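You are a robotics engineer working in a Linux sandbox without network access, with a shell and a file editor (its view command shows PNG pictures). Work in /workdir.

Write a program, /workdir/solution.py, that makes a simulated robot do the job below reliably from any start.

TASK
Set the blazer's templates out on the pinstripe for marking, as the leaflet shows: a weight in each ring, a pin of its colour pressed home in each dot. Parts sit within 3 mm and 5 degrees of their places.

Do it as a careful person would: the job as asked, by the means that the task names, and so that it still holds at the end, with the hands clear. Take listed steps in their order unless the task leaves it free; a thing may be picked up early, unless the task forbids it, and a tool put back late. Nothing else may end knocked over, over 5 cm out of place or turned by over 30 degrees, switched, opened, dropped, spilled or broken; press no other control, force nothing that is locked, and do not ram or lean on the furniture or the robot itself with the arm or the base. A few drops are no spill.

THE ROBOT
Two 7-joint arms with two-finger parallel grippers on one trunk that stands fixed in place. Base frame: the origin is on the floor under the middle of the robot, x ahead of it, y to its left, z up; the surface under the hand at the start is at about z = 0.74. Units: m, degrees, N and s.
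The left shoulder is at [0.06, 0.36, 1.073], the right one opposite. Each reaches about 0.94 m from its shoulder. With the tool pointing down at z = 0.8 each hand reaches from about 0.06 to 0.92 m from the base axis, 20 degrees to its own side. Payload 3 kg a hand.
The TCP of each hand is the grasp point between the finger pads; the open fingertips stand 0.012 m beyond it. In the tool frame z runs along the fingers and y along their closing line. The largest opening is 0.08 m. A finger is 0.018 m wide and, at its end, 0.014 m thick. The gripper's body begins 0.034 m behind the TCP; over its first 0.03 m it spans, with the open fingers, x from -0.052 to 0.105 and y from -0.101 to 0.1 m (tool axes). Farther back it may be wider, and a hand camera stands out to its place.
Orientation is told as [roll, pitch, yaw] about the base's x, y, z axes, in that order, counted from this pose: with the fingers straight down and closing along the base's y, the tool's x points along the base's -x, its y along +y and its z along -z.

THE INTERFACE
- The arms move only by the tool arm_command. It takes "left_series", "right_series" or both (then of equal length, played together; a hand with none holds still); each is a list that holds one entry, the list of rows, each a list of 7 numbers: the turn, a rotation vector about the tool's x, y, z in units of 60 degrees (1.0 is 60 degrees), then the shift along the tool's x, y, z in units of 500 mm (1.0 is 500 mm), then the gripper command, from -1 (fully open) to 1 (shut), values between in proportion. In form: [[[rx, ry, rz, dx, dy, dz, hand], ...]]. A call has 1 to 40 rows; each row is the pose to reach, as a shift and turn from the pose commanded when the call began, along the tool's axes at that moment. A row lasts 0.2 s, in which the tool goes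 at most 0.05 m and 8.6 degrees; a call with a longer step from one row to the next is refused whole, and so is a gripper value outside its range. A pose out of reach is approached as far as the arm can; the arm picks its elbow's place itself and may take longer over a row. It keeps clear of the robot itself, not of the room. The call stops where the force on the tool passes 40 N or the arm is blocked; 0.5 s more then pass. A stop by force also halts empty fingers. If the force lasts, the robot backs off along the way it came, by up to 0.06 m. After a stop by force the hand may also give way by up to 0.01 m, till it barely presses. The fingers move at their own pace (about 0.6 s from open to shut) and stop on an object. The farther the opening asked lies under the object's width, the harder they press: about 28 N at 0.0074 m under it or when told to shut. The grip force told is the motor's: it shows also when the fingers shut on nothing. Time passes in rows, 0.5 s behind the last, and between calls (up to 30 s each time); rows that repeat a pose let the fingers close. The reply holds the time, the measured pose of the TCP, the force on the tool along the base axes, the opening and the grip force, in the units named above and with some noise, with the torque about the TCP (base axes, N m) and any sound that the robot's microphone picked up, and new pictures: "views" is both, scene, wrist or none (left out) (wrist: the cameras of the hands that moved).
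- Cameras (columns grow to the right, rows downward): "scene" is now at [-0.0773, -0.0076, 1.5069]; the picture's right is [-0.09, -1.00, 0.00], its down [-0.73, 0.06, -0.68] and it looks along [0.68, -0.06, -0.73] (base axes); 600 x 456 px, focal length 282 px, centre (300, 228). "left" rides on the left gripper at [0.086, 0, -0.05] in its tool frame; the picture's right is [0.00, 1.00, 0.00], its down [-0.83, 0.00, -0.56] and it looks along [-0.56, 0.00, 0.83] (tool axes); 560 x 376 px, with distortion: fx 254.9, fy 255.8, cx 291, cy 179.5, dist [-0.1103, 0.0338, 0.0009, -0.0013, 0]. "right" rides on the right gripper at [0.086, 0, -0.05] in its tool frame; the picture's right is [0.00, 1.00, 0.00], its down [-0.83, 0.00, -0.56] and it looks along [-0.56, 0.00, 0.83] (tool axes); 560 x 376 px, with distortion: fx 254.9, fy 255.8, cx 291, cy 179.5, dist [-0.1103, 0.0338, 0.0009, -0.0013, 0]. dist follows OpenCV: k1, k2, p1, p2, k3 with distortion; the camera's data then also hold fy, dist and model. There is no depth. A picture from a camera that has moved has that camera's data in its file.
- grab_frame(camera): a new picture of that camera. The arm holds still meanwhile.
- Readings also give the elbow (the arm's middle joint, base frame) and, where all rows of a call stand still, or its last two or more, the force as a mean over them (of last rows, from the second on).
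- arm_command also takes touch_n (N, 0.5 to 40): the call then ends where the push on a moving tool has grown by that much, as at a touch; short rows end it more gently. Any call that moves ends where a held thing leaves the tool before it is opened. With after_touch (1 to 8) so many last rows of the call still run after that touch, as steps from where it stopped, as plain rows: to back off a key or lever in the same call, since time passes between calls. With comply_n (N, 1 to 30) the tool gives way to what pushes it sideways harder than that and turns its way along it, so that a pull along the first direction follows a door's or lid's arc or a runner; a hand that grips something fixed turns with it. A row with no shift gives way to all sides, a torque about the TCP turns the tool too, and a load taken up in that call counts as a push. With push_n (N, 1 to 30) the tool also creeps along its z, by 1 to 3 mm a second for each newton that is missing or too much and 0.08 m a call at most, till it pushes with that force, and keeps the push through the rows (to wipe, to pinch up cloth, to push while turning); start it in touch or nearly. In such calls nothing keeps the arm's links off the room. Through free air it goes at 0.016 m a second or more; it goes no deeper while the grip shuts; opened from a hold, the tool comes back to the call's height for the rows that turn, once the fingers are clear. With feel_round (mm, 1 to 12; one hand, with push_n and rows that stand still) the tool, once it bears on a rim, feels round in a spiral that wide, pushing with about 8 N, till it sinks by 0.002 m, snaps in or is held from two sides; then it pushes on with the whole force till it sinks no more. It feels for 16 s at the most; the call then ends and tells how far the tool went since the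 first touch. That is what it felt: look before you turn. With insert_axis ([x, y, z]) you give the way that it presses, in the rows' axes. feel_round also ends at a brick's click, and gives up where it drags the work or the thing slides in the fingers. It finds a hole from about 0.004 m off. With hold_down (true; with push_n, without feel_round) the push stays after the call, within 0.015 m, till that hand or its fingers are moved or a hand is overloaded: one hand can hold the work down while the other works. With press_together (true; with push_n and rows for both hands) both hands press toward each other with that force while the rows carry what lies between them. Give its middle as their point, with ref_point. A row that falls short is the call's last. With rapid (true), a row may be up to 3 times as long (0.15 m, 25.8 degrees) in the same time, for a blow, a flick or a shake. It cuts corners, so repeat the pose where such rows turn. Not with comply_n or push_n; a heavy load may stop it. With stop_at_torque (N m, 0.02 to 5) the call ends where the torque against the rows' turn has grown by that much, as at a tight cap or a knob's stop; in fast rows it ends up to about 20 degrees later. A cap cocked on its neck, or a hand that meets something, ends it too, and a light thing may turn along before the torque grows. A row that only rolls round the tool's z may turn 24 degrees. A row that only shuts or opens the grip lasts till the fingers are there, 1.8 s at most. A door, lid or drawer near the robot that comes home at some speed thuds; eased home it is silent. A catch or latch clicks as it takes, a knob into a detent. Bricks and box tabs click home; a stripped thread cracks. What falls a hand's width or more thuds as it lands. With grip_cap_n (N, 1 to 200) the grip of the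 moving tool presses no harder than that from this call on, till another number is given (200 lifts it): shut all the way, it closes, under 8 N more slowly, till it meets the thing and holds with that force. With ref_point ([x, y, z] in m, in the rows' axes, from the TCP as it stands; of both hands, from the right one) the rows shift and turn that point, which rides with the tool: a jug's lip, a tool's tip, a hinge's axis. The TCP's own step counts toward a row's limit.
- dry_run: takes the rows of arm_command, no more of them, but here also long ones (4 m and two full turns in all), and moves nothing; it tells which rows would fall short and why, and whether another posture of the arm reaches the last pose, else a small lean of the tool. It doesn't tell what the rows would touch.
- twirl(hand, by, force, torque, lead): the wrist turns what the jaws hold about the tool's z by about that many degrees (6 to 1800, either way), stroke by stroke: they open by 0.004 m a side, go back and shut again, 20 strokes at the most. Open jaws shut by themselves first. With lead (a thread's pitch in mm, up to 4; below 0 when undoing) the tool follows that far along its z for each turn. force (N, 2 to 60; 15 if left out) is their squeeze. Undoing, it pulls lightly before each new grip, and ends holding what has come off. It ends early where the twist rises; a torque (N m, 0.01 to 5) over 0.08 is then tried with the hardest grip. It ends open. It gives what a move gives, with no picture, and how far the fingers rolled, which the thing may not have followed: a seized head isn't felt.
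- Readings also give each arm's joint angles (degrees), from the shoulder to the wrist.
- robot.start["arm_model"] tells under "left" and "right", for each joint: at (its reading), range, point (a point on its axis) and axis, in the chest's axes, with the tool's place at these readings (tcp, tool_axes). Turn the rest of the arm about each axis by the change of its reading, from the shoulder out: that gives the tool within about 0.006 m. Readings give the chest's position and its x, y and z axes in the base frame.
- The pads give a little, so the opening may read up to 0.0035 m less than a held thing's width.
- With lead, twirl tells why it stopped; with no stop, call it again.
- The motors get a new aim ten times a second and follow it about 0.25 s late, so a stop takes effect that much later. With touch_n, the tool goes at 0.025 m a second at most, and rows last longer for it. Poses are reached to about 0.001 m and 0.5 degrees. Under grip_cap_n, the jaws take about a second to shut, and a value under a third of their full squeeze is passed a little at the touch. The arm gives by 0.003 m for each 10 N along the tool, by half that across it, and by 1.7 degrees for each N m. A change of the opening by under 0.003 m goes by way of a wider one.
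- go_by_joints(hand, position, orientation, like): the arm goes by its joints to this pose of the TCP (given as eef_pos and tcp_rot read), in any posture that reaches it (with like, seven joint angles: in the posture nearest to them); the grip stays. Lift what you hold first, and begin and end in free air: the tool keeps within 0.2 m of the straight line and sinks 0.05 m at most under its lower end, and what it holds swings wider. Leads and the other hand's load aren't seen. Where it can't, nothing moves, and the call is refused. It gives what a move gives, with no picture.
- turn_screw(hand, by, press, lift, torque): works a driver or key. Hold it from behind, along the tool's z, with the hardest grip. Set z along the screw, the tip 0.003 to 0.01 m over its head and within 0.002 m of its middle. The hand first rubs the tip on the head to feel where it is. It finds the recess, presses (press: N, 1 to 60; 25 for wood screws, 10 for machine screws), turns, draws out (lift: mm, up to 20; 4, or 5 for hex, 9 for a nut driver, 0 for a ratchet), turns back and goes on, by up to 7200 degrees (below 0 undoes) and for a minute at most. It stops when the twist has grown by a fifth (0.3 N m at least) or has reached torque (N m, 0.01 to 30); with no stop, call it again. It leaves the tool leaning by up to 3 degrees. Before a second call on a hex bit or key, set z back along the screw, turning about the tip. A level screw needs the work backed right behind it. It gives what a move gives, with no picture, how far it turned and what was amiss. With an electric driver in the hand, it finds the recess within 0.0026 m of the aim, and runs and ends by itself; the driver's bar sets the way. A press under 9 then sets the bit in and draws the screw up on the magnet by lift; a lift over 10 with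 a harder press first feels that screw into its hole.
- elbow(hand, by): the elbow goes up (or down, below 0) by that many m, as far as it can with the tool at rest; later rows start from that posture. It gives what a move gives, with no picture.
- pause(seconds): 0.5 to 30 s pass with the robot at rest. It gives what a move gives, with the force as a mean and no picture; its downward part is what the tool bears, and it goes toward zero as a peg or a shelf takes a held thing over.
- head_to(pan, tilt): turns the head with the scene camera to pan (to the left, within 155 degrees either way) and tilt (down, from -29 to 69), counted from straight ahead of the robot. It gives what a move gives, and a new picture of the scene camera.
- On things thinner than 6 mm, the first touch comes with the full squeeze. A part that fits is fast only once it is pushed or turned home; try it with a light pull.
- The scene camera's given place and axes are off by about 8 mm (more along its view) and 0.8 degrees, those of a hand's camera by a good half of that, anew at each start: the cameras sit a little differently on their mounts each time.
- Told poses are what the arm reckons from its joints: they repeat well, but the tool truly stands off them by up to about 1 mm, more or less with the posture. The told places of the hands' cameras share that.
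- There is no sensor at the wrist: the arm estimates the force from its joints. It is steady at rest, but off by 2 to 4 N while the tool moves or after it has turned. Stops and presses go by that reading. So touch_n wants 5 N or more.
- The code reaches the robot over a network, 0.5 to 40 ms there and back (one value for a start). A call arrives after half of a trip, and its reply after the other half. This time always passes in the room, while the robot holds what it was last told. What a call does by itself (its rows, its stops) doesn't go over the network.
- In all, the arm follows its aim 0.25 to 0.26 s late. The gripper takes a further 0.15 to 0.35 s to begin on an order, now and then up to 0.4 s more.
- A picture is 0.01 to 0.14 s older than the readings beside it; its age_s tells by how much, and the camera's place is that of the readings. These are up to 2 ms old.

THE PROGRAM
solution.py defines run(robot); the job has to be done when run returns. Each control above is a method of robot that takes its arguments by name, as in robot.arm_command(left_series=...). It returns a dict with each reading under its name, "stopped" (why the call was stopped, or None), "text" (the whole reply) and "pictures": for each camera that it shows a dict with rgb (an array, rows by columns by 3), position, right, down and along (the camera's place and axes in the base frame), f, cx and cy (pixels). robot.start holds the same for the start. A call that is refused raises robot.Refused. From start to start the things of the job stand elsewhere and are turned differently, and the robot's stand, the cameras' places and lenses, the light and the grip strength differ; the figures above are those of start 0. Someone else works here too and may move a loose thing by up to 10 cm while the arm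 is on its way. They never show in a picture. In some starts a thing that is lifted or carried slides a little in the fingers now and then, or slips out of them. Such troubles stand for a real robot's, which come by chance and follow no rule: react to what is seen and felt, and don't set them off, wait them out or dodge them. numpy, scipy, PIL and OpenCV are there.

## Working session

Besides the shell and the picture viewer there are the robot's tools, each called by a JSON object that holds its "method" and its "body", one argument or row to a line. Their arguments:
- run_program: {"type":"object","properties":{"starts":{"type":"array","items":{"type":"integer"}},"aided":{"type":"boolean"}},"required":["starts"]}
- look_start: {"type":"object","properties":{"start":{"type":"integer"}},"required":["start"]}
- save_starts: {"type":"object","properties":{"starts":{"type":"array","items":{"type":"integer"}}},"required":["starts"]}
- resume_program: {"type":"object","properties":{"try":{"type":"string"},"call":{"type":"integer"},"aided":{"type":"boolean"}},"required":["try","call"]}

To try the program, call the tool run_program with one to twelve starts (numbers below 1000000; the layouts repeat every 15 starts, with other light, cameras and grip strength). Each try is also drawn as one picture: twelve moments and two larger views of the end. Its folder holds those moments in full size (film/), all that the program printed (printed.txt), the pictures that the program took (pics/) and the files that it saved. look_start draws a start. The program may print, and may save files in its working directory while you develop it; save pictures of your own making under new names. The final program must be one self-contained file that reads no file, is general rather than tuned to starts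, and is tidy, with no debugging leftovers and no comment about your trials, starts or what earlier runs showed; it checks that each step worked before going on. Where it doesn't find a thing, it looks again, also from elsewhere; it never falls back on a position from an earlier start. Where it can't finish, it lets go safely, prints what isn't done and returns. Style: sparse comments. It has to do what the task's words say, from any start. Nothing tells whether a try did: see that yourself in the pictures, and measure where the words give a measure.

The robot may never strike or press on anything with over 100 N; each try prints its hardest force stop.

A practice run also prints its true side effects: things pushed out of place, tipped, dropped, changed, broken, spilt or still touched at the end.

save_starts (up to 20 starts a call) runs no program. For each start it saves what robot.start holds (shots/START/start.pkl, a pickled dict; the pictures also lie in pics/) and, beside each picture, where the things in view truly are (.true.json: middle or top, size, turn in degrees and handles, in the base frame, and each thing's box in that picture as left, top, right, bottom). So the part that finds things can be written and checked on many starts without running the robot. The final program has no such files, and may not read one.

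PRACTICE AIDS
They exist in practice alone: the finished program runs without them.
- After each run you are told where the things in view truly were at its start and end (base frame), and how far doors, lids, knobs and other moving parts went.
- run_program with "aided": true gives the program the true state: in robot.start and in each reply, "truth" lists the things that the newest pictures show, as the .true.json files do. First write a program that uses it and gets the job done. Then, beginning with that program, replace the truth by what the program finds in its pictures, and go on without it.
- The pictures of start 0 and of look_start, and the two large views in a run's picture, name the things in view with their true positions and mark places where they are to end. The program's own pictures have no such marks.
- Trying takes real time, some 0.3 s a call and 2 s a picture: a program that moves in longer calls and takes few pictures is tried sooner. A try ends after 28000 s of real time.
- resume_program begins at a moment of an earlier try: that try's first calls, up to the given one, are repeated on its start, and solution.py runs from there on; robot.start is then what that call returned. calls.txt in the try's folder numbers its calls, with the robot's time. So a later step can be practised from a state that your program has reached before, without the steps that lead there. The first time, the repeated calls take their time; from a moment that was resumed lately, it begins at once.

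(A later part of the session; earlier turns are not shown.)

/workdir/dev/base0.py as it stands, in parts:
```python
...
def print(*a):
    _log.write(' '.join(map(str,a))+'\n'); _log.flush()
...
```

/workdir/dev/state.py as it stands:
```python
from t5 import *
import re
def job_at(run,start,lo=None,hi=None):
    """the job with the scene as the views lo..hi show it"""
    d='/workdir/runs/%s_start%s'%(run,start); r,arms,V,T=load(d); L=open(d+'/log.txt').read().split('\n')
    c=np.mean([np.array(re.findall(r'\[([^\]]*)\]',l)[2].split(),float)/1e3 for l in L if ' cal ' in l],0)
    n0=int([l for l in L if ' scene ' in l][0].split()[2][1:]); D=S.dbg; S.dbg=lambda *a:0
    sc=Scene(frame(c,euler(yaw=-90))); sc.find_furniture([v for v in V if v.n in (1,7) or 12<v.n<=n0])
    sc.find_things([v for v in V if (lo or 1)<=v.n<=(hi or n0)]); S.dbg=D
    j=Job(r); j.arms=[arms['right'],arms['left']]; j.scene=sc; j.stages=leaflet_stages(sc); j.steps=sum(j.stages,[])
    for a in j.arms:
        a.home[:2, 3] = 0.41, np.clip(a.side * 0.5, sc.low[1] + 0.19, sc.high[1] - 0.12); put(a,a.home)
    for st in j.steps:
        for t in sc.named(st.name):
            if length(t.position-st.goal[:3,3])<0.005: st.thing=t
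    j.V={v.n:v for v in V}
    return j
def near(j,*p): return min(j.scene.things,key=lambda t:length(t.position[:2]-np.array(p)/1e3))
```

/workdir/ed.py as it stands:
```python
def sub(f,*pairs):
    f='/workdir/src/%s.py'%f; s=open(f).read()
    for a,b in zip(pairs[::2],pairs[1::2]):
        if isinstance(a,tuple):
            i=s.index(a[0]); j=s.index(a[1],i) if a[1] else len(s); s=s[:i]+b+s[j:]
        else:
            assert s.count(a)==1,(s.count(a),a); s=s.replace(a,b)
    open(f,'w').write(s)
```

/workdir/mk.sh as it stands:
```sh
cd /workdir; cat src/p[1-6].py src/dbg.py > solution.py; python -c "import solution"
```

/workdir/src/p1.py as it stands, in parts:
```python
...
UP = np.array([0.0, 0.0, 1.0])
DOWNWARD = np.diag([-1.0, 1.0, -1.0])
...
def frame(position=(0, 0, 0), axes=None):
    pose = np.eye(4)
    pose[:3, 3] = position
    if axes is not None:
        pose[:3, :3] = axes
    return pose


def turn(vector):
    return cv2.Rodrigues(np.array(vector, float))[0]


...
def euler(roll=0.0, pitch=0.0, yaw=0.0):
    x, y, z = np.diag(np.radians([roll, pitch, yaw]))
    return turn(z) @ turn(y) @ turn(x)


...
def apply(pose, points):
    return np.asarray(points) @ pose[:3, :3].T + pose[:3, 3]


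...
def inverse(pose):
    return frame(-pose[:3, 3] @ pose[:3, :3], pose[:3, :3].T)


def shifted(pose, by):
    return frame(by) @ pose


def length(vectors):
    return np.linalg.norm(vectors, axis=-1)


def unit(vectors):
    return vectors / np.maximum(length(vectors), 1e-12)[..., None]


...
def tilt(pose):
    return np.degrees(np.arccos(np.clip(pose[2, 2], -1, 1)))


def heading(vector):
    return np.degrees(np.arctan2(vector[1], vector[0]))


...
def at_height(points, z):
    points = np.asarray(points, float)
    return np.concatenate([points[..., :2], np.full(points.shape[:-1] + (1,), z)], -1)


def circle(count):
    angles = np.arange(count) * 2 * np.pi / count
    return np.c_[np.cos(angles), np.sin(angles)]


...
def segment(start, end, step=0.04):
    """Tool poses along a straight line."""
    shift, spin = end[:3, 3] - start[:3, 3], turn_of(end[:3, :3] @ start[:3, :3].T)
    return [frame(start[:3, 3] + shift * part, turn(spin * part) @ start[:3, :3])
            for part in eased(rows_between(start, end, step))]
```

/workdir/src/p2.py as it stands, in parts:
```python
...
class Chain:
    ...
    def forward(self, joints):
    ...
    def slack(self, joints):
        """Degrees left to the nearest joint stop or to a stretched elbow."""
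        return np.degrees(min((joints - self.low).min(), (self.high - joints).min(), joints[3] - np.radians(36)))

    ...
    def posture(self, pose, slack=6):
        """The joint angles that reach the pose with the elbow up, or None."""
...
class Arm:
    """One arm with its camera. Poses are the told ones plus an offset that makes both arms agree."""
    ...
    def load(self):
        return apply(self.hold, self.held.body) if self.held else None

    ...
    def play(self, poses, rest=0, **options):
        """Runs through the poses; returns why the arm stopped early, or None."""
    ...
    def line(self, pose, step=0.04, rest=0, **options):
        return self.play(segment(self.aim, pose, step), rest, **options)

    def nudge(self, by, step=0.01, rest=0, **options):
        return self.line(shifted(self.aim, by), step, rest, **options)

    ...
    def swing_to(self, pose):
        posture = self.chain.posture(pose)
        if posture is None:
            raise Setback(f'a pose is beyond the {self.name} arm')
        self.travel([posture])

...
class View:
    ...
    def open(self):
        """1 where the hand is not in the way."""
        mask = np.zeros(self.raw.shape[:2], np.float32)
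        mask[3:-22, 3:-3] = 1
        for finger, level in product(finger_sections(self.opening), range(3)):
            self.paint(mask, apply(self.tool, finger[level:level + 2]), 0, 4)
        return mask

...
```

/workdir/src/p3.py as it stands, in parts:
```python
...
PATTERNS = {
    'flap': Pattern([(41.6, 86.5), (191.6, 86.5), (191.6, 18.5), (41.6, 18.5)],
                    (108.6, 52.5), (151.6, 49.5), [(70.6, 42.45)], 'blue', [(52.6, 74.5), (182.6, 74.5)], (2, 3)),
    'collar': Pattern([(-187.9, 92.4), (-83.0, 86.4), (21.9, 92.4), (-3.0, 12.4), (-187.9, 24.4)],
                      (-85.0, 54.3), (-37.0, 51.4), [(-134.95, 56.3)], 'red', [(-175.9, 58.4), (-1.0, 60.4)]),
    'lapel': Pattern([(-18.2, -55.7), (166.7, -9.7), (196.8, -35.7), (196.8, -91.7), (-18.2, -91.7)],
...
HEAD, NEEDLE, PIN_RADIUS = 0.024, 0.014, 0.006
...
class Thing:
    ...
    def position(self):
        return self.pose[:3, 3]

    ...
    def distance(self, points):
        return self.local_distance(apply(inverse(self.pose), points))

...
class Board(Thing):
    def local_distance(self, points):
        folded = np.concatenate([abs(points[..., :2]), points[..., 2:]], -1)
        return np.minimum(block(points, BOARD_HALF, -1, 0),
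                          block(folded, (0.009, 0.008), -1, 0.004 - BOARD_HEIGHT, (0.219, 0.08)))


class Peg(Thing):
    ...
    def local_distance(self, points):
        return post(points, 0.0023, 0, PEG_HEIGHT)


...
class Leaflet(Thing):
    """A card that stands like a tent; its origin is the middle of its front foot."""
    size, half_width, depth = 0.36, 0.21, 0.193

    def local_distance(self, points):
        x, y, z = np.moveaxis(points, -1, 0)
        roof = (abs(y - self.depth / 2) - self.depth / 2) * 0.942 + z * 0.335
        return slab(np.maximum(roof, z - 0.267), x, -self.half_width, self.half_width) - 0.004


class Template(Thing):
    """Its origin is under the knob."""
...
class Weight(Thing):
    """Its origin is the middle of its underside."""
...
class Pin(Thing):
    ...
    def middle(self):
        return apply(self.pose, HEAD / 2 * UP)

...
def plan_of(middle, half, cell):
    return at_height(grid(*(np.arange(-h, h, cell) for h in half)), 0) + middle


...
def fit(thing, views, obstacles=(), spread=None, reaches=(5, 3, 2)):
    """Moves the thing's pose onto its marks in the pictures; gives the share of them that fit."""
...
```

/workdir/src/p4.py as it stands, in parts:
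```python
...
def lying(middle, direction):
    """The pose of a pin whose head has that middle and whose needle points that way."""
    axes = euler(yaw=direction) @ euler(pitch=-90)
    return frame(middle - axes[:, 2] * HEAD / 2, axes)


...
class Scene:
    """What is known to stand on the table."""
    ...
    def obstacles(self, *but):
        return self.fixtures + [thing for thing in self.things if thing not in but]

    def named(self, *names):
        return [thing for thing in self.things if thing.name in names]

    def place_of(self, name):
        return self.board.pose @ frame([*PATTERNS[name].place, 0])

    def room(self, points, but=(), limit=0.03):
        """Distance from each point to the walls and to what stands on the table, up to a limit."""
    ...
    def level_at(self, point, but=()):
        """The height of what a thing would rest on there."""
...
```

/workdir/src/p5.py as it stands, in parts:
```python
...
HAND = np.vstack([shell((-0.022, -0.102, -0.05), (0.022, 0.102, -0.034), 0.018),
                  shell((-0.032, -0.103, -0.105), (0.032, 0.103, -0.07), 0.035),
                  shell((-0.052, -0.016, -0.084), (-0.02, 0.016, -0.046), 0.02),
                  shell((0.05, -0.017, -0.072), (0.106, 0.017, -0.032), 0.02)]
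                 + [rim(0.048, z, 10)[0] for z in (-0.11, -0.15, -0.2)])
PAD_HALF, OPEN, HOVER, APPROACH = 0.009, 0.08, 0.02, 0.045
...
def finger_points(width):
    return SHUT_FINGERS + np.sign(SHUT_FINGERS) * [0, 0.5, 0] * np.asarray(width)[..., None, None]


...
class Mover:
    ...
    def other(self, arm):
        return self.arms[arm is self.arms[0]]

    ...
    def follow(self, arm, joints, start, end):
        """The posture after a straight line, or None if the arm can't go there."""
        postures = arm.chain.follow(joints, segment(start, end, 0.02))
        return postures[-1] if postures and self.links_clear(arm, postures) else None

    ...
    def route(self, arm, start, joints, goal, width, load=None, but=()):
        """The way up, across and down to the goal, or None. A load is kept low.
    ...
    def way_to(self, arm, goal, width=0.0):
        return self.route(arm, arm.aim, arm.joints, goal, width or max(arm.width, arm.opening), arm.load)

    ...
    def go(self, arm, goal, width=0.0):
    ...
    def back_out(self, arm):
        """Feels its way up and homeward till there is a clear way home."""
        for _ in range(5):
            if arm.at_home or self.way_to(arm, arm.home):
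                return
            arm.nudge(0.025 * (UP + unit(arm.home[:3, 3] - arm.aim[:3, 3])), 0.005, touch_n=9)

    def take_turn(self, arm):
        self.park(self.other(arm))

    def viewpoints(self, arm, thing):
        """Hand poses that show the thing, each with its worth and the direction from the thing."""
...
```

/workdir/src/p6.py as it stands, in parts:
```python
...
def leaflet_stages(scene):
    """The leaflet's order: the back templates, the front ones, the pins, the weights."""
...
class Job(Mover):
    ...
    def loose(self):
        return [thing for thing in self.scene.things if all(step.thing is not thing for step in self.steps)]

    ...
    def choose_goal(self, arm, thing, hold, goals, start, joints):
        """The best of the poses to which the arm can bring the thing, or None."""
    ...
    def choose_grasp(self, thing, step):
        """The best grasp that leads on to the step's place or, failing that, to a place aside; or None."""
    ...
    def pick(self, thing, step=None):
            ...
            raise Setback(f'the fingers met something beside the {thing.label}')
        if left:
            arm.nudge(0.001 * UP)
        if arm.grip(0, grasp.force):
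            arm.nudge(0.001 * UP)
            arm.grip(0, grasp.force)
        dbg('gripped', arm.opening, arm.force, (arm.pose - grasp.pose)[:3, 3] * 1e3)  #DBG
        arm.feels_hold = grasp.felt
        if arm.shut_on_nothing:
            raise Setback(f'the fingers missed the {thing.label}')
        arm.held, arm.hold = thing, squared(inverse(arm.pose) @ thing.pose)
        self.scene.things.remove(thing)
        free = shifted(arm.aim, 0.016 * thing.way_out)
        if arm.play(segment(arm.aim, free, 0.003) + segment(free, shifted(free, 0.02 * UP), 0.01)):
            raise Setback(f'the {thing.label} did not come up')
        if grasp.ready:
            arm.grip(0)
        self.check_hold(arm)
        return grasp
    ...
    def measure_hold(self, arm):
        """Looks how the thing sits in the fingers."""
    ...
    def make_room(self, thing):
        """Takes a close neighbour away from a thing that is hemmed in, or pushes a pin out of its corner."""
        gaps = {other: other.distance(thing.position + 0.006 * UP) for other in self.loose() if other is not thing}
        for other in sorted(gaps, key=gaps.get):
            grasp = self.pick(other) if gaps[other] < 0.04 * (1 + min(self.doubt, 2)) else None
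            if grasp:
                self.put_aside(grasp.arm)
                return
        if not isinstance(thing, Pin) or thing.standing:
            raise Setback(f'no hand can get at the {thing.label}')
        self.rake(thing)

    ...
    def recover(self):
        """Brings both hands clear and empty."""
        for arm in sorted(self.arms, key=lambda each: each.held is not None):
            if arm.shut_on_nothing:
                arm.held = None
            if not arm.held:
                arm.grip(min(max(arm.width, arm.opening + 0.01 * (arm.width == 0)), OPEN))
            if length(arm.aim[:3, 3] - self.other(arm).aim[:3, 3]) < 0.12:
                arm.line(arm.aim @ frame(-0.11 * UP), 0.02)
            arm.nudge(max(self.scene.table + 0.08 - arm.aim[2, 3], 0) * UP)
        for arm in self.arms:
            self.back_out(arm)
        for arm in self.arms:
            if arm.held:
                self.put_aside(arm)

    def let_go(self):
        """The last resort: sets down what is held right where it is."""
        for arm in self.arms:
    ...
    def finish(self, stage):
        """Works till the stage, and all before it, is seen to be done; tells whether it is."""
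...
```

```bash
cd /workdir && sh mk.sh && cat runs/024_start134/pics/782_left.json; echo; sed -n 782,791p runs/024_start134/calls.txt; cd dev && cat > t26.py <<'E'
from state import *
import json
np.set_printoptions(precision=3)
J=json.load(open('../runs/024_start134/pics/782_left.json'))
for run,st in (('021',104),('022',119),('023',74)):
    j=job_at(run,st); a=j.arms[1]; sc=j.scene
    w=near(j,847,340); print(sc.low,sc.high,[f.position for f in sc.fixtures if isinstance(f,Leaflet)])
    pose=min((p for _,_,p in j.viewpoints(a,w)),key=lambda p:length((p@a.mount)[:3,3]-J['position'])+length((p@a.mount)[:3,0]-J['right']))
    q=a.chain.posture(pose); print(pose[:3,3],heading(-pose[:3,0]),180-tilt(pose),q is not None and np.degrees(q).round(),j.room([pose],OPEN))
    if q is None: continue
    print('slack',a.chain.slack(q),'to',bool(j.way_to(a,pose,OPEN)),'back',bool(j.route(a,pose,q,a.home,OPEN)))
    h=a.chain.posture(a.home); print(np.degrees(h).round())
    path=np.array([a.chain.forward(x)[0] for x in np.linspace(q,h,12)]); print(np.c_[path[:,:3,3],j.room(path,OPEN)])
E
python t26.py
```

```text
{"position": [0.8856, 0.4069, 0.9938], "right": [0.865, -0.5017, -0.0036], "down": [-0.4564, -0.7897, 0.41], "along": [-0.2086, -0.353, -0.9121], "f": 254.9, "cx": 291.0, "cy": 179.5, "fy": 255.8, "dist": [-0.1103, 0.0338, 0.0009, -0.0013, 0], "model": "radial", "age_s": 0.044}
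782 1396.8 s go_by_joints
783 1398.3 s arm_command
784 1399.6 s go_by_joints
785 1400.4 s arm_command
786 1402.3 s go_by_joints
787 1403.0 s arm_command
788 1406.0 s go_by_joints
789 1409.2 s go_by_joints
790 1410.7 s arm_command
791 1411.5 s arm_command
[ 0.222 -0.538] [1.044 0.758] [array([0.825, 0.014, 0.74 ]), array([0.726, 0.725, 0.74 ])]
[0.848 0.342 0.935] -119.99999999999999 10.000000000000028 [   4.   51.   -1.   62.   -9.   63. -113.] [0.023]
slack 25.789071511895585 to True back True
[-22. -24.   0. 155.  -0.  49. -22.]
[[0.848 0.342 0.935 0.023]
 [0.826 0.372 0.957 0.026]
 [0.799 0.399 0.978 0.015]
 [0.767 0.424 0.996 0.026]
 [0.73  0.446 1.01  0.026]
 [0.69  0.465 1.021 0.026]
 [0.647 0.48  1.029 0.026]
 [0.601 0.491 1.032 0.026]
 [0.554 0.499 1.031 0.026]
 [0.506 0.503 1.025 0.026]
 [0.458 0.503 1.015 0.026]
 [0.41  0.5   1.    0.026]]
[ 0.222 -0.538] [1.044 0.761] [array([0.825, 0.014, 0.741]), array([0.732, 0.728, 0.741])]
[0.845 0.344 0.932] -119.99999999999999 10.000000000000028 [   4.   51.   -1.   63.   -9.   62. -113.] [0.025]
slack 27.285938377355574 to True back True
[-22. -24.  -0. 155.   0.  49. -22.]
[[0.845 0.344 0.932 0.025]
 [0.823 0.373 0.955 0.026]
 [0.796 0.4   0.975 0.015]
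 [0.763 0.425 0.993 0.026]
 [0.727 0.447 1.008 0.026]
 [0.687 0.465 1.019 0.026]
 [0.644 0.48  1.027 0.026]
 [0.599 0.491 1.03  0.026]
 [0.552 0.498 1.029 0.026]
 [0.505 0.502 1.024 0.026]
 [0.457 0.503 1.014 0.026]
 [0.41  0.5   1.    0.026]]
[ 0.225 -0.538] [1.044 0.767] [array([0.825, 0.017, 0.74 ]), array([0.726, 0.728, 0.74 ])]
[0.845 0.349 0.938] -119.99999999999999 10.000000000000028 [   3.   50.   -1.   63.   -9.   62. -114.] [0.026]
slack 27.40837283768882 to True back True
[-22. -25.  -0. 155.   0.  49. -22.]
[[0.845 0.349 0.938 0.026]
 [0.822 0.378 0.96  0.026]
 [0.795 0.404 0.98  0.016]
 [0.762 0.428 0.997 0.026]
 [0.726 0.449 1.011 0.026]
 [0.686 0.467 1.022 0.026]
 [0.643 0.481 1.029 0.026]
 [0.598 0.492 1.032 0.026]
 [0.551 0.499 1.03  0.026]
 [0.504 0.503 1.025 0.026]
 [0.457 0.503 1.014 0.026]
 [0.41  0.5   1.    0.026]]
```

```bash
cd /workdir/dev && cat > mkscenes.py <<'E'
from state import *
import glob
out=[]
for d in sorted(glob.glob('/workdir/runs/02[0-3]_start*')):
    run,st=d.split('/')[-1].split('_start')
    try:
        if ' scene ' not in open(d+'/log.txt').read(): continue
    except OSError: continue
    import load as LD
    g=glob.glob; LD.glob.glob=lambda p:sorted(g(p))[:22]
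    j=job_at(run,int(st)); LD.glob.glob=g
    for t in j.scene.things: t.traces=None
    s=dict(j.arms[0].robot.start); s['pictures']={k:{a:b for a,b in v.items() if a!='rgb'} for k,v in s['pictures'].items()}
    out.append((int(st),s,j.scene)); print(st,len(j.scene.things),end='; ',flush=True)
pickle.dump(out,open('scenes.pkl','wb'))
E
time python mkscenes.py
cat > t27.py <<'E'
"""kinematics-only rehearsal of the whole job"""
from state import *
import time,traceback,types
from copy import deepcopy
SC=pickle.load(open('scenes.pkl','rb'))
class Fake:
    Refused=KeyError
    def __init__(s,start): s.start=start; s.r=dict(start); s.job=None; s.calls=0
    def set(s,a,q,pose):
        n=a.name; s.r=dict(s.r,stopped=None,text='snap'); s.r[n+'_joint angles']=np.degrees(q); s.r[n+'_eef_pos']=pose[:3,3].copy()
        s.r[n+'_tcp_rot']=Rotation.from_matrix(pose[:3,:3]@DOWNWARD).as_euler('xyz',degrees=True); s.calls+=1
    def arm_command(s,**k):
        a=[a for a in s.job.arms if a.name+'_series' in k][0]; rows=np.array(k[a.name+'_series'][0]); q=a.joints; pose=a.pose; stop=None
        op=0.04*(1-rows[-1,6])
        if op<0.0005: op=0.012 if a.opening>0.007 else 0
        for r in rows:
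            p=a.aim@frame(r[3:6]*0.5,turn(np.radians(r[:3]*60))); f=a.chain.follow(q,segment(pose,p,0.02))
            if f is None: stop='out of reach'; break
            q,pose=f[-1],p
            if a.held and op>0.007 and rng.random()<DROP and length(r[3:5])>0.02:
                stop='left'; op=0; t=a.held; t.pose=pose@a.hold; s.job.scene.things=[o for o in ALL if o is not t]; t.pose=scatter(s.job.scene,t,0.15); s.job.scene.things=[o for o in ALL if o is not t]; break
        s.set(a,q,pose); s.r['stopped']=stop; s.r[a.name+'_opening']=op
        return s.r
    def go_by_joints(s,hand,position,orientation,like):
        a=[a for a in s.job.arms if a.name==hand][0]; q=np.radians(like); pose=a.chain.forward(q)[0]
        f=a.chain.follow(q+rng.normal(0,0.03,7),[pose]); s.set(a,f[-1] if f else q,pose); return s.r
def scatter(sc,t,far):
    for i in range(3000):
        d=rng.uniform(0,far+i*1e-4)*euler(yaw=rng.uniform(0,360))[:,0]; yaw=rng.uniform(0,360); z=sc.level_at(t.middle+d,[t])
        p=lying(at_height(t.middle+d,z+PIN_RADIUS),yaw) if isinstance(t,Pin) else frame(at_height(t.position+d,z),euler(yaw=yaw))
        B=apply(p,t.body)+0.0015*UP; B[:,2]=np.maximum(B[:,2],z+0.0045)
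        if sc.room(B,[t]).min()>0.003 and (B[:,:2]>sc.low+0.025).all() and B[:,0].max()<0.92 and all(t.local_distance(apply(inverse(p),at_height(o.position,p[2,3])))>0.01 for o in sc.obstacles(t) if not isinstance(o,(Board,Leaflet,Rack))): return p
S.dbg=lambda *a:0; S.fit=lambda *a,**k:1.0
Scene.refit=lambda *a:1.0; Scene.find_needle=lambda *a:1.0; Scene.best_views=lambda s,v,p,c:v[:c]
def ft(s,views): s.things+=[t for t in ALL if t not in s.things]
Scene.find_things=ft
def look(a): a.play([a.aim]); return types.SimpleNamespace(tool=a.pose)
Arm.look=look
def push(j,a,home): return not a.line(home,0.01)
Job.push=push
def say(m):
    if 'stopped: left' in m: notes.append('drop'); return
    tb=[f.name for f in traceback.extract_tb(sys.exc_info()[2])][1:]; st=min((s for s in j.steps if not s.thing),key=lambda s:s.failures)
    notes.append(m+' '+'>'.join(tb)+' '+' '.join(str((a.aim[:3,3]*1e3).round()) for a in j.arms if not a.at_home))
S.say=say
if __name__=='__main__':
  for seed in range(int(sys.argv[1]),int(sys.argv[2])):
    rng=np.random.default_rng(seed); st,start,sc=deepcopy(SC[seed%len(SC)]); ALL=list(sc.things); DROP=0.006; notes=[]; t0=time.time()
    if len(ALL)<13: continue
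    for f in sc.fixtures:
        if isinstance(f,Leaflet): f.pose=shifted(f.pose,at_height(rng.normal(0,0.004,2),0))
    for t in ALL:
        if rng.random()<0.4: t.pose=scatter(sc,t,0.1)
    r=Fake(start); j=r.job=Job(r); j.scene=sc; j.stages=leaflet_stages(sc); j.steps=sum(j.stages,[])
    for a in j.arms: a.home[:2,3]=0.41,np.clip(a.side*0.5,sc.low[1]+0.19,sc.high[1]-0.12); a.swing_to(a.home)
    for s_ in j.steps: s_.failures=int(rng.random()<0.5)
    ok=all(j.finish(s_) for s_ in j.stages)
    print(seed,'start',st,'OK' if ok else 'FAIL '+str([(t.name,(t.middle*1e3).round()) for t in j.loose() if any(s_.name==t.name and s_.failures>5 for s_ in j.steps)]),r.calls,'%.0fs'%(time.time()-t0),'drops',notes.count('drop'),*['\n     %dx %s'%(notes.count(n),n) for n in dict.fromkeys(notes) if n!='drop'],flush=True)
E
export OMP_NUM_THREADS=1 OPENBLAS_NUM_THREADS=1; timeout 200 python t27.py 0 3
```

```text
24 13; 39 13; 54 13; 69 13; 84 13; 9 13; 100 13; 101 13; 102 13; 103 13; 104 13; 105 13; 106 13; 107 13; 108 13; 109 13; 110 13; 111 13; 112 13; 114 13; 117 13; 119 13; 120 13; 121 13; 124 13; 113 13; 71 13; 72 13; 73 13; 74 13; 75 13; 76 13; 77 13; 78 13; 79 13; 80 13; 81 13; 0 start 24 OK 724 37s drops 3
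1 start 39 OK 608 29s drops 1
2 start 54 OK 747 51s drops 4
real	7m16.917s
user	7m4.976s
sys	0m5.047s
```

```bash
cd /workdir/dev && export OMP_NUM_THREADS=1 OPENBLAS_NUM_THREADS=1; (python t27.py 3 40 > /tmp/a.txt 2>&1 &  python t27.py 40 77 > /tmp/b.txt 2>&1; wait); cat /tmp/a.txt /tmp/b.txt | grep -c OK; cat /tmp/a.txt /tmp/b.txt | grep -B1 -v OK
```

```text
Still running in the background as job /tmp/bash_jobs.1000/033b1a335cfb (pid 6864).
```

```bash
sleep 200; cat /tmp/a.txt /tmp/b.txt | grep -c OK; cat /tmp/a.txt /tmp/b.txt | grep -B1 -v OK | cut -c1-200
```

```text
71
16 start 110 OK 672 54s drops 1 
     1x Setback: the right arm was stopped: out of reach. attempt>put_aside>bring>go>travel>insist [423. -97. 811.]
--
21 start 119 OK 657 67s drops 1
22 start 120 FAIL [('red', array([ 817., -374.,  746.])), ('red', array([801., -80., 746.]))] 875 136s drops 0 
     14x Setback: no hand can get at the red pin. attempt>make_room>rake>choose_rake 
--
39 start 54 OK 682 51s drops 2
40 start 69 FAIL [('weight', array([ 892., -236.,  712.])), ('weight', array([783., 357., 741.]))] 1109 136s drops 2 
     1x Setback: the weight cannot be brought there. attempt>lay>bring [ 891. -238.  814.] 
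     2x While clearing up: the weight cannot be brought there. recover>put_aside>bring [ 891. -238.  821.] 
     13x Setback: no hand can get at the weight. attempt>make_room 
```

```bash
sleep 30; cd /workdir && cat > e.py <<'E'
from ed import sub
sub('p5', "        for detour, height in product((0, 1, 2), heights):\n", "        for detour, height in [*product((0, 1, 2), heights), *product((0, 1), (OVER_ALL,))]:\n",
 "PAD_HALF, OPEN, HOVER, APPROACH = 0.009, 0.08, 0.02, 0.045", "PAD_HALF, OPEN, HOVER, APPROACH, OVER_ALL = 0.009, 0.08, 0.02, 0.045, 0.3",
 "            arm.nudge(0.025 * (UP + unit(arm.home[:3, 3] - arm.aim[:3, 3])), 0.005, touch_n=9)\n",
 '''            steps = [shifted(arm.aim, by) for by in product((-0.03, 0), (0, 0.02, -0.02), (0.02,))]
            arm.line(steps[self.room(steps, arm.opening, arm.load).argmax()], 0.005, touch_n=9)
''', '"""Feels its way up and homeward till there is a clear way home."""', '"""Edges up and back toward open air till there is a clear way home."""',
 '''                self.go(arm, arm.home)
''', '''                self.back_out(arm)
                self.go(arm, arm.home)
''')
E
python e.py && sh mk.sh && cd dev && cat > t28.py <<'E'
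import sys,re
src=open('t27.py').read()
src=src.replace("S.say=say","""def say2(m):
    say(m)
    if 'stopped: left' not in m:
        print(notes[-1]); pickle.dump(j,open('stuck.pkl','wb')); draw(j); sys.exit()
def draw(j):
    sc=j.scene; g=plan_of([0.7,0,sc.table],(0.36,0.7),0.001); im=np.zeros((*g.shape[:2],3),np.uint8)+40
    for o in sc.obstacles():
        z=o.middle[2] if isinstance(o,Pin) else o.position[2]+0.001 if o in sc.things else sc.table+0.002
        im[o.distance(at_height(g,z))<0.0005]={'red':(0,0,255),'blue':(255,100,0),'weight':(0,0,0)}.get(getattr(o,'name',''),(0,160,220) if o in sc.things else (200,200,200))
    for a in j.arms:
        for p in apply(a.aim,np.vstack([HAND,finger_points(a.opening)])): cv2.circle(im,(int((p[1]+.7)*1e3),int((p[0]-.34)*1e3)),1,(0,255,0))
    cv2.imwrite('../m.png',im[::-1,::-1])
S.say=say2""")
exec(src)
E
python t28.py 22 23
```

```text
Setback: no hand can get at the red pin. attempt>make_room>rake>choose_rake 
```

View /workdir/m.png

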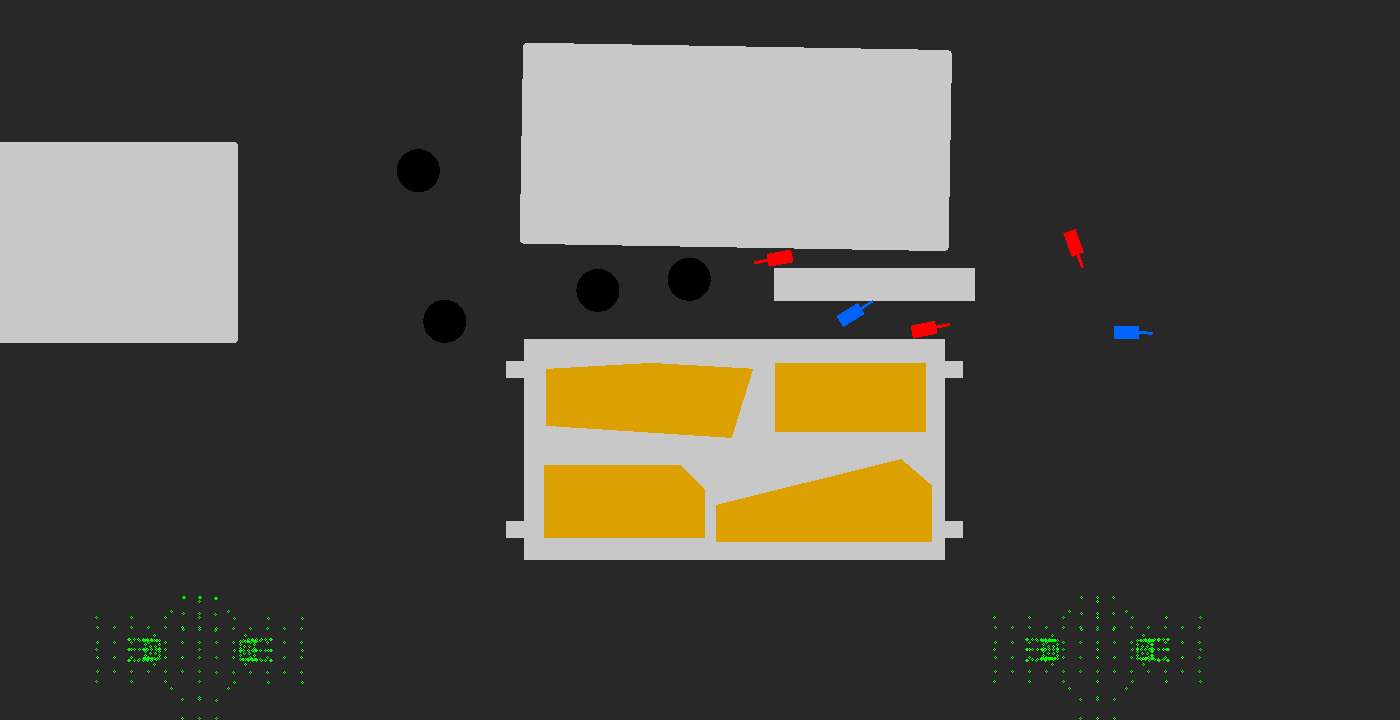

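```bash
cd /workdir/dev && export OMP_NUM_THREADS=1 OPENBLAS_NUM_THREADS=1; cat /tmp/a.txt /tmp/b.txt | grep -c OK; cat > t29.py <<'E'
from t27 import *
for st,start,sc in sorted(SC,key=lambda s:s[0]%15)[int(sys.argv[1])::2]:
    r=Fake(start); j=r.job=Job(r); j.scene=sc; j.stages=leaflet_stages(sc); j.steps=sum(j.stages,[])
    for a in j.arms: a.home[:2,3]=0.41,np.clip(a.side*0.5,sc.low[1]+0.19,sc.high[1]-0.12); put(a,a.home)
    for s_ in j.steps[:4]: t=sc.named(s_.name)[0]; t.pose=s_.goal; s_.thing=t
    L=min((f for f in sc.fixtures if isinstance(f,Leaflet)),key=lambda f:f.position[1]); P=L.pose; o=''
    for t in j.loose():
        L.pose=P
        if L.distance(t.middle)<0.035 and isinstance(t,Pin):
            o+=' | %s%s'%(t.name,(t.middle[:2]*1e3).round().astype(int))
            for d in (0,3,6,9):
                L.pose=shifted(P,[-d/1e3,0,0]); g=j.choose_grasp(t,None); o+=' %s'%('%.0f/w%.0f%s'%(g.cost,g.width*1e3,'' if g.felt else 'N') if g else '--')
    print('L%d'%(st%15),st,((P[:2,3]-sc.board.position[:2])*1e3).round(),'%.0f'%heading(P[:3,0]),o,flush=True)
E
(python t29.py 0 > /tmp/a.txt 2>&1 & python t29.py 1 > /tmp/b.txt 2>&1; wait); cat /tmp/a.txt /tmp/b.txt | sort -V
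```

```text
72
L0 75 [212.   5.] -91  | red[801 -80] 24/w50 29/w43 -- --
L0 105 [212.   5.] -91  | red[801 -80] 23/w50 -- -- --
L0 120 [212.   5.] -91  | red[801 -80] 24/w50 -- -- --
L1 76 [224. -16.] -90  | blue[ 809 -132] 20/w48 23/w48 27/w48 30/w48
L1 106 [224. -16.] -90  | blue[ 808 -132] 20/w48 24/w48 27/w48 30/w48
L1 121 [227. -19.] -89  | blue[ 808 -131] 16/w38 19/w42 20/w48 24/w48
L2 77 [227.  -7.] -91 
L2 107 [227.  -7.] -91 
L3 78 [218.   2.] -90 
L3 108 [218.   2.] -90 
L4 79 [215.  11.] -90 
L4 109 [215.  11.] -90 
L4 124 [215.  11.] -90 
L5 80 [221.   2.] -90  | red[799 -40] 12/w50 13/w50 16/w50 19/w50
L5 110 [218.   2.] -90  | red[799 -41] 13/w50 14/w50 19/w50 21/w50
L6 81 [224. -70.] -89 
L6 111 [224. -70.] -89 
L7 112 [221.  -4.] -88 
L8 113 [221.   2.] -91 
L9 9 [224.  50.] -90 
L9 24 [224.  50.] -90 
L9 39 [224.  50.] -90 
L9 54 [227.  47.] -89 
L9 69 [224.  50.] -90 
L9 84 [224.  50.] -90 
L9 114 [224.  50.] -90 
L10 100 [221.  14.] -88 
L11 71 [218.   2.] -90 
L11 101 [218.   2.] -90 
L12 72 [218.   2.] -90  | red[800 -25] 18/w50 20/w50 23/w50 26/w50
L12 102 [218.   2.] -90  | red[799 -26] 18/w50 20/w50 23/w50 26/w50
L12 117 [218.   2.] -90  | red[800 -26] 18/w50 20/w50 23/w50 26/w50
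L13 73 [218.   2.] -90 
L13 103 [221.   2.] -90 
L14 74 [215.   2.] -91 
L14 104 [215.  -1.] -91 
L14 119 [215.  -1.] -91 
```

```bash
cd /workdir && cat > e.py <<'E'
from ed import sub
sub('p3', "    size, half_width, depth = 0.36, 0.21, 0.193\n", "    size, half_width, depth, margin = 0.36, 0.21, 0.193, 0.004\n", "self.half_width) - 0.004\n", "self.half_width) - self.margin\n")
sub('p6', '''        gaps = {other: other.distance(''', '''        for fixture in self.scene.fixtures:
            if isinstance(fixture, Leaflet) and fixture.distance(thing.middle) < 0.05:
                fixture.margin = max(fixture.margin - 0.0015, -0.001)  # the next try may pass closer
        gaps = {other: other.distance(''',
'''            if arm.shut_on_nothing:
                arm.held = None
''', '''            if arm.held:
                arm.play([arm.aim], rest=10)  # emptied fingers need time to shut
            if arm.shut_on_nothing:
                arm.held = None
''')
E
python e.py && sh mk.sh && cd dev && export OMP_NUM_THREADS=1 OPENBLAS_NUM_THREADS=1; (python t27.py 22 23 & python t28.py 40 41; wait)
```

```text
22 start 120 OK 720 56s drops 2 
     2x Setback: no hand can get at the red pin. attempt>make_room>rake>choose_rake 
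Setback: the weight cannot be brought there. attempt>lay>bring [ 891. -238.  814.]
```

View /workdir/m.png

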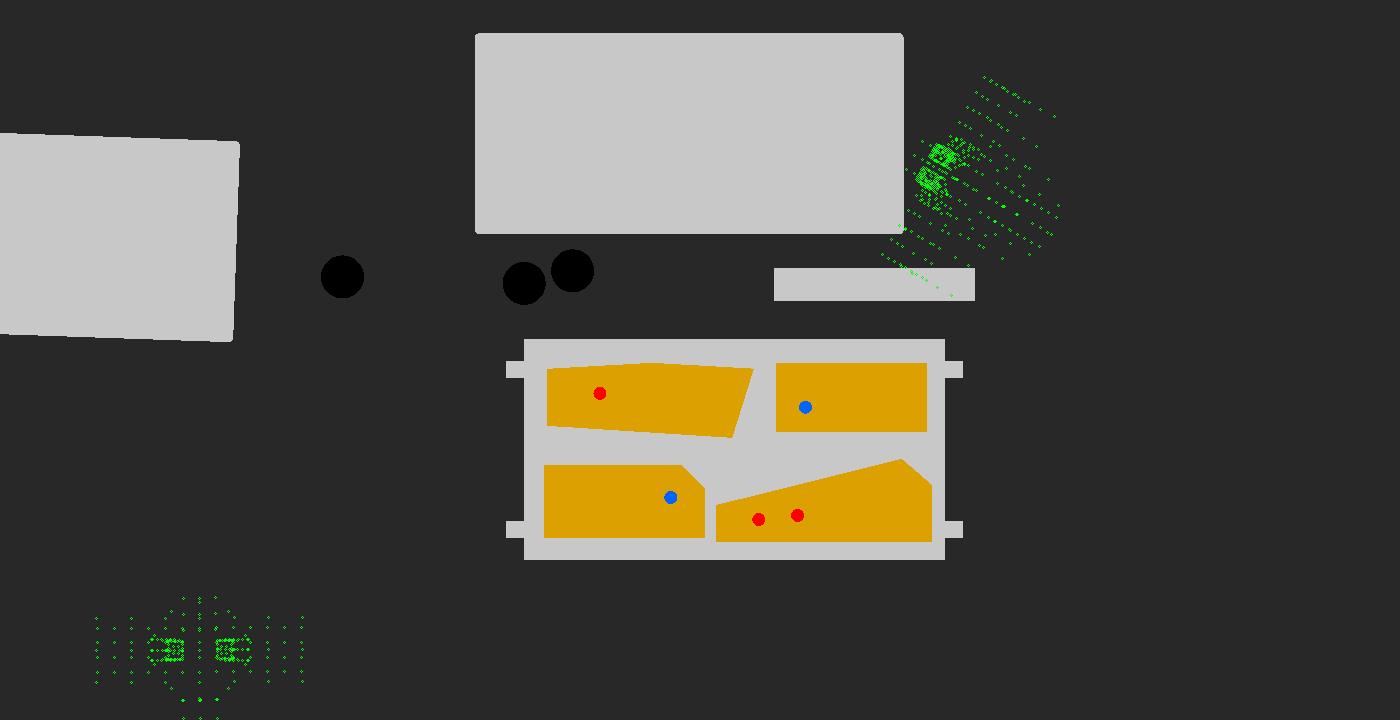

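```bash
cd /workdir && cat > e.py <<'E'
from ed import sub
sub('p5', ('    def back_out(self, arm):', '    def take_turn(self, arm):'), '',
'''                self.back_out(arm)
''', '',
'''    def go(self, arm, goal, width=0.0):
        way = self.way_to(arm, goal, width)
''', '''    def back_out(self, arm, plan):
        """Edges toward open air for as long as the plan finds nothing; gives what it finds, or None."""
        for _ in range(7):
            found = plan()
            if found is not None or arm.at_home:
                return found
            back = np.clip(self.scene.board.position[0] - 0.1 - arm.aim[0, 3], -0.03, 0.03)
            steps = [shifted(arm.aim, [x, y, 0.01]) for x, y in product((back, 0), (0, 0.02, -0.02))]
            steps = [step for step in steps if self.follow(arm, arm.joints, arm.aim, step) is not None]
            if not steps or arm.line(steps[self.room(steps, arm.opening, arm.load).argmax()], 0.005, touch_n=9):
                break
        return None

    def go(self, arm, goal, width=0.0):
        way = self.back_out(arm, lambda: self.way_to(arm, goal, width))
''')
sub('p6', '''        for arm in self.arms:
            self.back_out(arm)
''', '', "        goal = self.choose_goal(arm, arm.held, arm.hold, goals, arm.aim, arm.joints)\n",
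"        goal = self.back_out(arm, lambda: self.choose_goal(arm, arm.held, arm.hold, goals, arm.aim, arm.joints))\n")
E
python e.py && grep -n -A12 'def park' src/p5.py && sh mk.sh && cd dev && export OMP_NUM_THREADS=1 OPENBLAS_NUM_THREADS=1; (python t27.py 16 17 & python t27.py 40 41; wait)
```

```text
241:    def park(self, *arms):
242-        for arm in arms:
243-            if not arm.at_home:
244-                other = self.other(arm)
245-                if not other.at_home and not self.way_to(arm, arm.home):
246-                    self.go(other, other.home)
247-                self.go(arm, arm.home)
248-
249-    def take_turn(self, arm):
250-        self.park(self.other(arm))
251-
252-    def viewpoints(self, arm, thing):
253-        """Hand poses that show the thing, each with its worth and the direction from the thing."""
16 start 110 OK 674 43s drops 1 
     1x Setback: the right arm was stopped: out of reach. attempt>put_aside>bring>go>travel>insist [423. -97. 811.]
40 start 69 OK 737 69s drops 3
```

```bash
cd /workdir/dev && export OMP_NUM_THREADS=1 OPENBLAS_NUM_THREADS=1; nohup python t27.py 100 211 > /tmp/a.txt 2>&1 &
cd /workdir/dev && export OMP_NUM_THREADS=1 OPENBLAS_NUM_THREADS=1; nohup python t27.py 211 322 > /tmp/b.txt 2>&1 &
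cd /workdir; python - <<'E'
import glob,json,numpy as np
F=sorted(glob.glob('runs/024_start130/pics/*.json'),key=lambda f:int(f.split('/')[-1].split('_')[0]))
for f in F[-62:-25]:
    j=json.load(open(f)); print(f.split('/')[-1][:-5],(np.array(j['position'])*1e3).round().astype(int),end='; ')
E
```

```text
691_right [395 -97 850]; 708_right [384 -14 896]; 713_left [373   4 895]; 716_left [301   4 873]; 718_left [340  72 873]; 722_right [476  -6 850]; 736_right [437 -96 791]; 737_left [447 137 818]; 749_left [483  12 855]; 764_left [476  -8 903]; 766_left [545  31 903]; 768_left [653  23 902]; 770_left [721 -17 902]; 772_left [585 -15 902]; 774_left [494 119 901]; 776_left [563 158 901]; 778_left [493  40 901]; 780_left [598 112 902]; 782_left [598 190 902]; 784_left [667 229 903]; 790_left [698 -58 847]; 800_left [ 588 -198  844]; 807_left [ 656 -142  926]; 809_left [ 591 -176  904]; 815_left [681 107 862]; 825_left [612 -19 857]; 832_left [658  46 926]; 834_left [622 -16 903]; 838_left [662 349 862]; 849_left [484 -90 858]; 854_left [484 -89 858]; 859_left [483 -90 858]; 864_left [483 -90 858]; 869_left [483 -89 858]; 875_left [483 -90 858]; 891_right [ 504  -55 1034]; 893_right [ 766  -61 1036]; 
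```

```bash
cd /workdir; python - <<'E'
import cv2,numpy as np,json,glob
d='runs/024_start130/pics/'
I=[cv2.imread(d+n+'_left.png') for n in ('825','838','849','875')]
cv2.imwrite('m.png',np.vstack([np.hstack(I[:2]),np.hstack(I[2:])]))
for n in ('825','838','849','854','875'): print(open(d+n+'_left.json').read()[:140])
F=sorted(glob.glob(d+'*.json'),key=lambda f:int(f.split('/')[-1].split('_')[0]))
for f in F[-18:]:
    j=json.load(open(f)); print(f.split('/')[-1][:-5],(np.array(j['position'])*1e3).round().astype(int),end='; ')
E
sed -n 822,858p runs/024_start130/calls.txt | awk '{printf "%s:%s ",$1,$2}'
```

```text
{"position": [0.6119, -0.0187, 0.8574], "right": [-0.8211, 0.5708, -0.0017], "down": [0.4719, 0.6805, 0.5607], "along": [0.3212, 0.4595, -0.
{"position": [0.6618, 0.3489, 0.862], "right": [0.0003, 1.0, -0.0019], "down": [0.8271, 0.0008, 0.5621], "along": [0.5621, -0.0018, -0.8271]
{"position": [0.4836, -0.0904, 0.8584], "right": [0.4978, 0.8672, -0.0005], "down": [0.7165, -0.411, 0.5636], "along": [0.4887, -0.281, -0.8
{"position": [0.4835, -0.0886, 0.8582], "right": [0.5052, 0.863, -0.0001], "down": [0.713, -0.4173, 0.5634], "along": [0.4861, -0.2848, -0.8
{"position": [0.4829, -0.0897, 0.858], "right": [0.4979, 0.8673, 0.0005], "down": [0.7175, -0.4121, 0.5616], "along": [0.4873, -0.2792, -0.8
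910_left [ 298  140 1034]; 914_left [303   0 862]; 927_left [520 238 858]; 934_left [560 169 927]; 936_left [523 232 903]; 940_left [851 288 906]; 944_left [785 409 966]; 946_left [ 680  294 1025]; 950_left [779 355 847]; 961_left [526 -45 843]; 969_left [ 520 -110  920]; 971_left [ 597 -111  919]; 973_left [721 -17 902]; 975_left [721 -96 902]; 977_left [653  23 902]; 979_left [563 158 902]; 981_left [494 119 901]; 983_left [631 118 901]; 822:1423.0 823:1424.5 824:1425.6 825:1427.8 826:1430.6 827:1433.2 828:1434.8 829:1438.6 830:1439.4 831:1442.8 832:1443.5 833:1445.1 834:1445.9 835:1447.6 836:1448.3 837:1450.0 838:1452.2 839:1453.5 840:1457.6 841:1458.3 842:1461.9 843:1462.6 844:1464.3 845:1465.0 846:1466.9 847:1467.7 848:1470.5 849:1473.8 850:1475.1 851:1475.8 852:1476.8 853:1479.1 854:1481.7 855:1483.0 856:1486.2 857:1486.9 858:1487.8 
```

View /workdir/m.png

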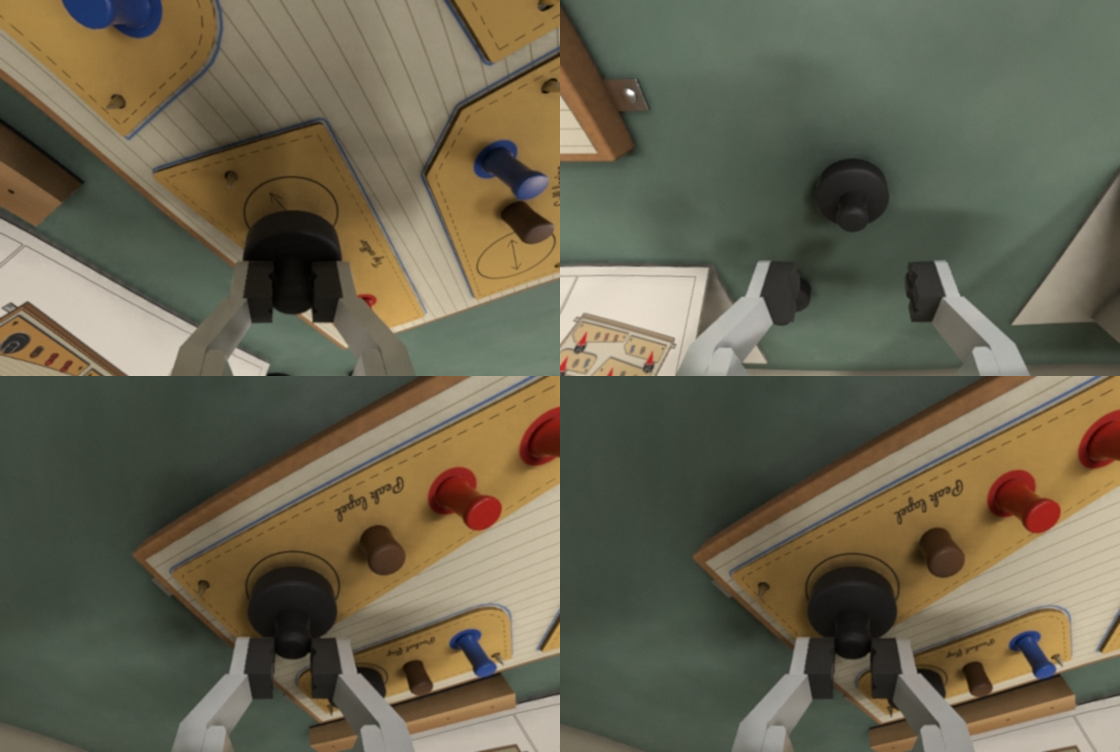

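```bash
cd /workdir && cat > e.py <<'E'
from ed import sub
sub('p6', '''        thing.pose = view.tool @ arm.hold
        share = fit(thing, [view], self.scene.named(*PATTERNS), thing.in_hand, (12, 6, 3, 2))
        hold = inverse(view.tool) @ thing.pose
''', '''        share, hold = 0, arm.hold
        for sag in (0,) if isinstance(thing, Pin) else (0, 0.005, 0.01, 0.015):
            thing.pose = shifted(view.tool @ arm.hold, -sag * UP)
            fitting = fit(thing, [view], self.scene.named(*PATTERNS), thing.in_hand, (12, 6, 3, 2))
            if fitting > share + 0.1:
                share, hold = fitting, inverse(view.tool) @ thing.pose
''')
E
python e.py && sh mk.sh && cd dev && cat > t30.py <<'E'
from state import *
import glob
np.set_printoptions(precision=1)
S.dbg=lambda *a:0; bad=n=0; E={}
for d in sorted(glob.glob('/workdir/runs/021_start*')):
    r,arms,V,T=load(d); V={v.n:v for v in V}; sc=[s for s in pickle.load(open('scenes.pkl','rb')) if s[0]==int(d[-3:])][0][2]
    j=Job(r); j.scene=sc
    for l in open(d+'/log.txt'):
        w=l.split()
        if ' in hand ' not in l or w[5] in ('red','blue'): continue
        v=V[int(w[2][1:])]; a=v.arm; A=re.findall(r'\[([^\]]*)\]',l); h=np.array(A[1].split(),float)/1e3
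        sc.things=[Template(k,sc.place_of(k)) for k in PATTERNS if w[5]=='weight']
        t=Weight(None) if w[5]=='weight' else Template(w[5],None); a.held=t; a.look=lambda:v
        P=frame(apply(v.tool,h),euler(yaw=-90))
        for up in (0,4,8,12,15):
            a.hold=inverse(v.tool)@shifted(P,up/1e3*UP); ok=j.measure_hold(a); e=(a.hold[:3,3]-h)*1e3
            E.setdefault((w[5]=='weight',up),[]).append(length(e))
            if length(e)>1.2 or not ok: print(d[-3:],w[2],w[5],up,ok,e)
for k,v in E.items(): print(k,len(v),np.percentile(v,[50,90,100]))
E
OMP_NUM_THREADS=1 python t30.py | tail -30
```

```text
105 v50 lapel 0 True [-0.4 -0.4  1.1]
105 v50 lapel 4 True [-0.4 -0.4  1.1]
105 v50 lapel 8 True [-0.4 -0.4  1.1]
111 v111 weight 8 True [ -3.7   0.1 -11.5]
(False, 0) 47 [0.  0.  1.2]
(False, 4) 47 [0.  0.  1.2]
(False, 8) 47 [0.  0.  1.2]
(False, 12) 47 [0.  0.  0.2]
(False, 15) 47 [0. 0. 0.]
(True, 0) 48 [0.1 0.2 0.2]
(True, 4) 48 [0.1 0.2 0.2]
(True, 8) 48 [ 0.1  0.2 12.1]
(True, 12) 48 [0.1 0.1 0.2]
(True, 15) 48 [0.1 0.1 0.2]
```

```bash
cd /workdir && sed -i 's/if fitting > share + 0.1:/if fitting > share + 0.03:/' src/p6.py && sh mk.sh && cd dev && OMP_NUM_THREADS=1 python t30.py | tail -18; sleep 300; cat /tmp/a.txt /tmp/b.txt | grep -c OK; cat /tmp/a.txt /tmp/b.txt | grep -B1 -v OK | cut -c1-200
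```

```text
105 v50 lapel 0 True [-0.4 -0.4  1.1]
105 v50 lapel 4 True [-0.4 -0.4  1.1]
105 v50 lapel 8 True [-0.4 -0.4  1.1]
(False, 0) 47 [0.  0.  1.3]
(False, 4) 47 [0.  0.  1.2]
(False, 8) 47 [0.  0.  1.2]
(False, 12) 47 [0. 0. 0.]
(False, 15) 47 [0. 0. 0.]
(True, 0) 48 [0.1 0.2 0.2]
(True, 4) 48 [0.1 0.2 0.2]
(True, 8) 48 [0.1 0.2 0.2]
(True, 12) 48 [0.1 0.1 0.2]
(True, 15) 48 [0.1 0.1 0.2]
19
```

```bash
while pgrep -f 't27.py [12]' >/dev/null; do sleep 10; done; cat /tmp/a.txt /tmp/b.txt | grep -c OK
```

```text
Still running in the background as job /tmp/bash_jobs.1000/226c0c603963 (pid 7599).
```

```bash
sleep 575
```

```text
(no output)
```

```bash
sleep 575
```

```text
(no output)
```

```bash
sleep 575
```

```text
(no output)
```

```bash
sleep 575
```

```text
(no output)
```

```bash
sleep 575
```

```text
(no output)
```

```bash
sleep 570; cat /tmp/a.txt /tmp/b.txt | grep -c OK; cat /tmp/a.txt /tmp/b.txt | grep -B1 -v OK | cut -c1-200
```

```text
189
122 start 105 OK 800 50s drops 2 
     2x Setback: no hand can get at the red pin. attempt>make_room>rake>choose_rake 
--
149 start 39 OK 960 59s drops 7 
     1x Setback: no hand can get at the weight. attempt>make_room 
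--
152 start 84 OK 649 36s drops 1 
     1x Setback: the weight did not come up. attempt>pick [ 901. -246.  798.]
--
231 start 103 OK 866 54s drops 4 
     1x Setback: the red pin did not come up. attempt>pick [ 851. -344.  790.]
```

```bash
sleep 560; cat /tmp/a.txt /tmp/b.txt | grep -c OK
```

```text
211
```

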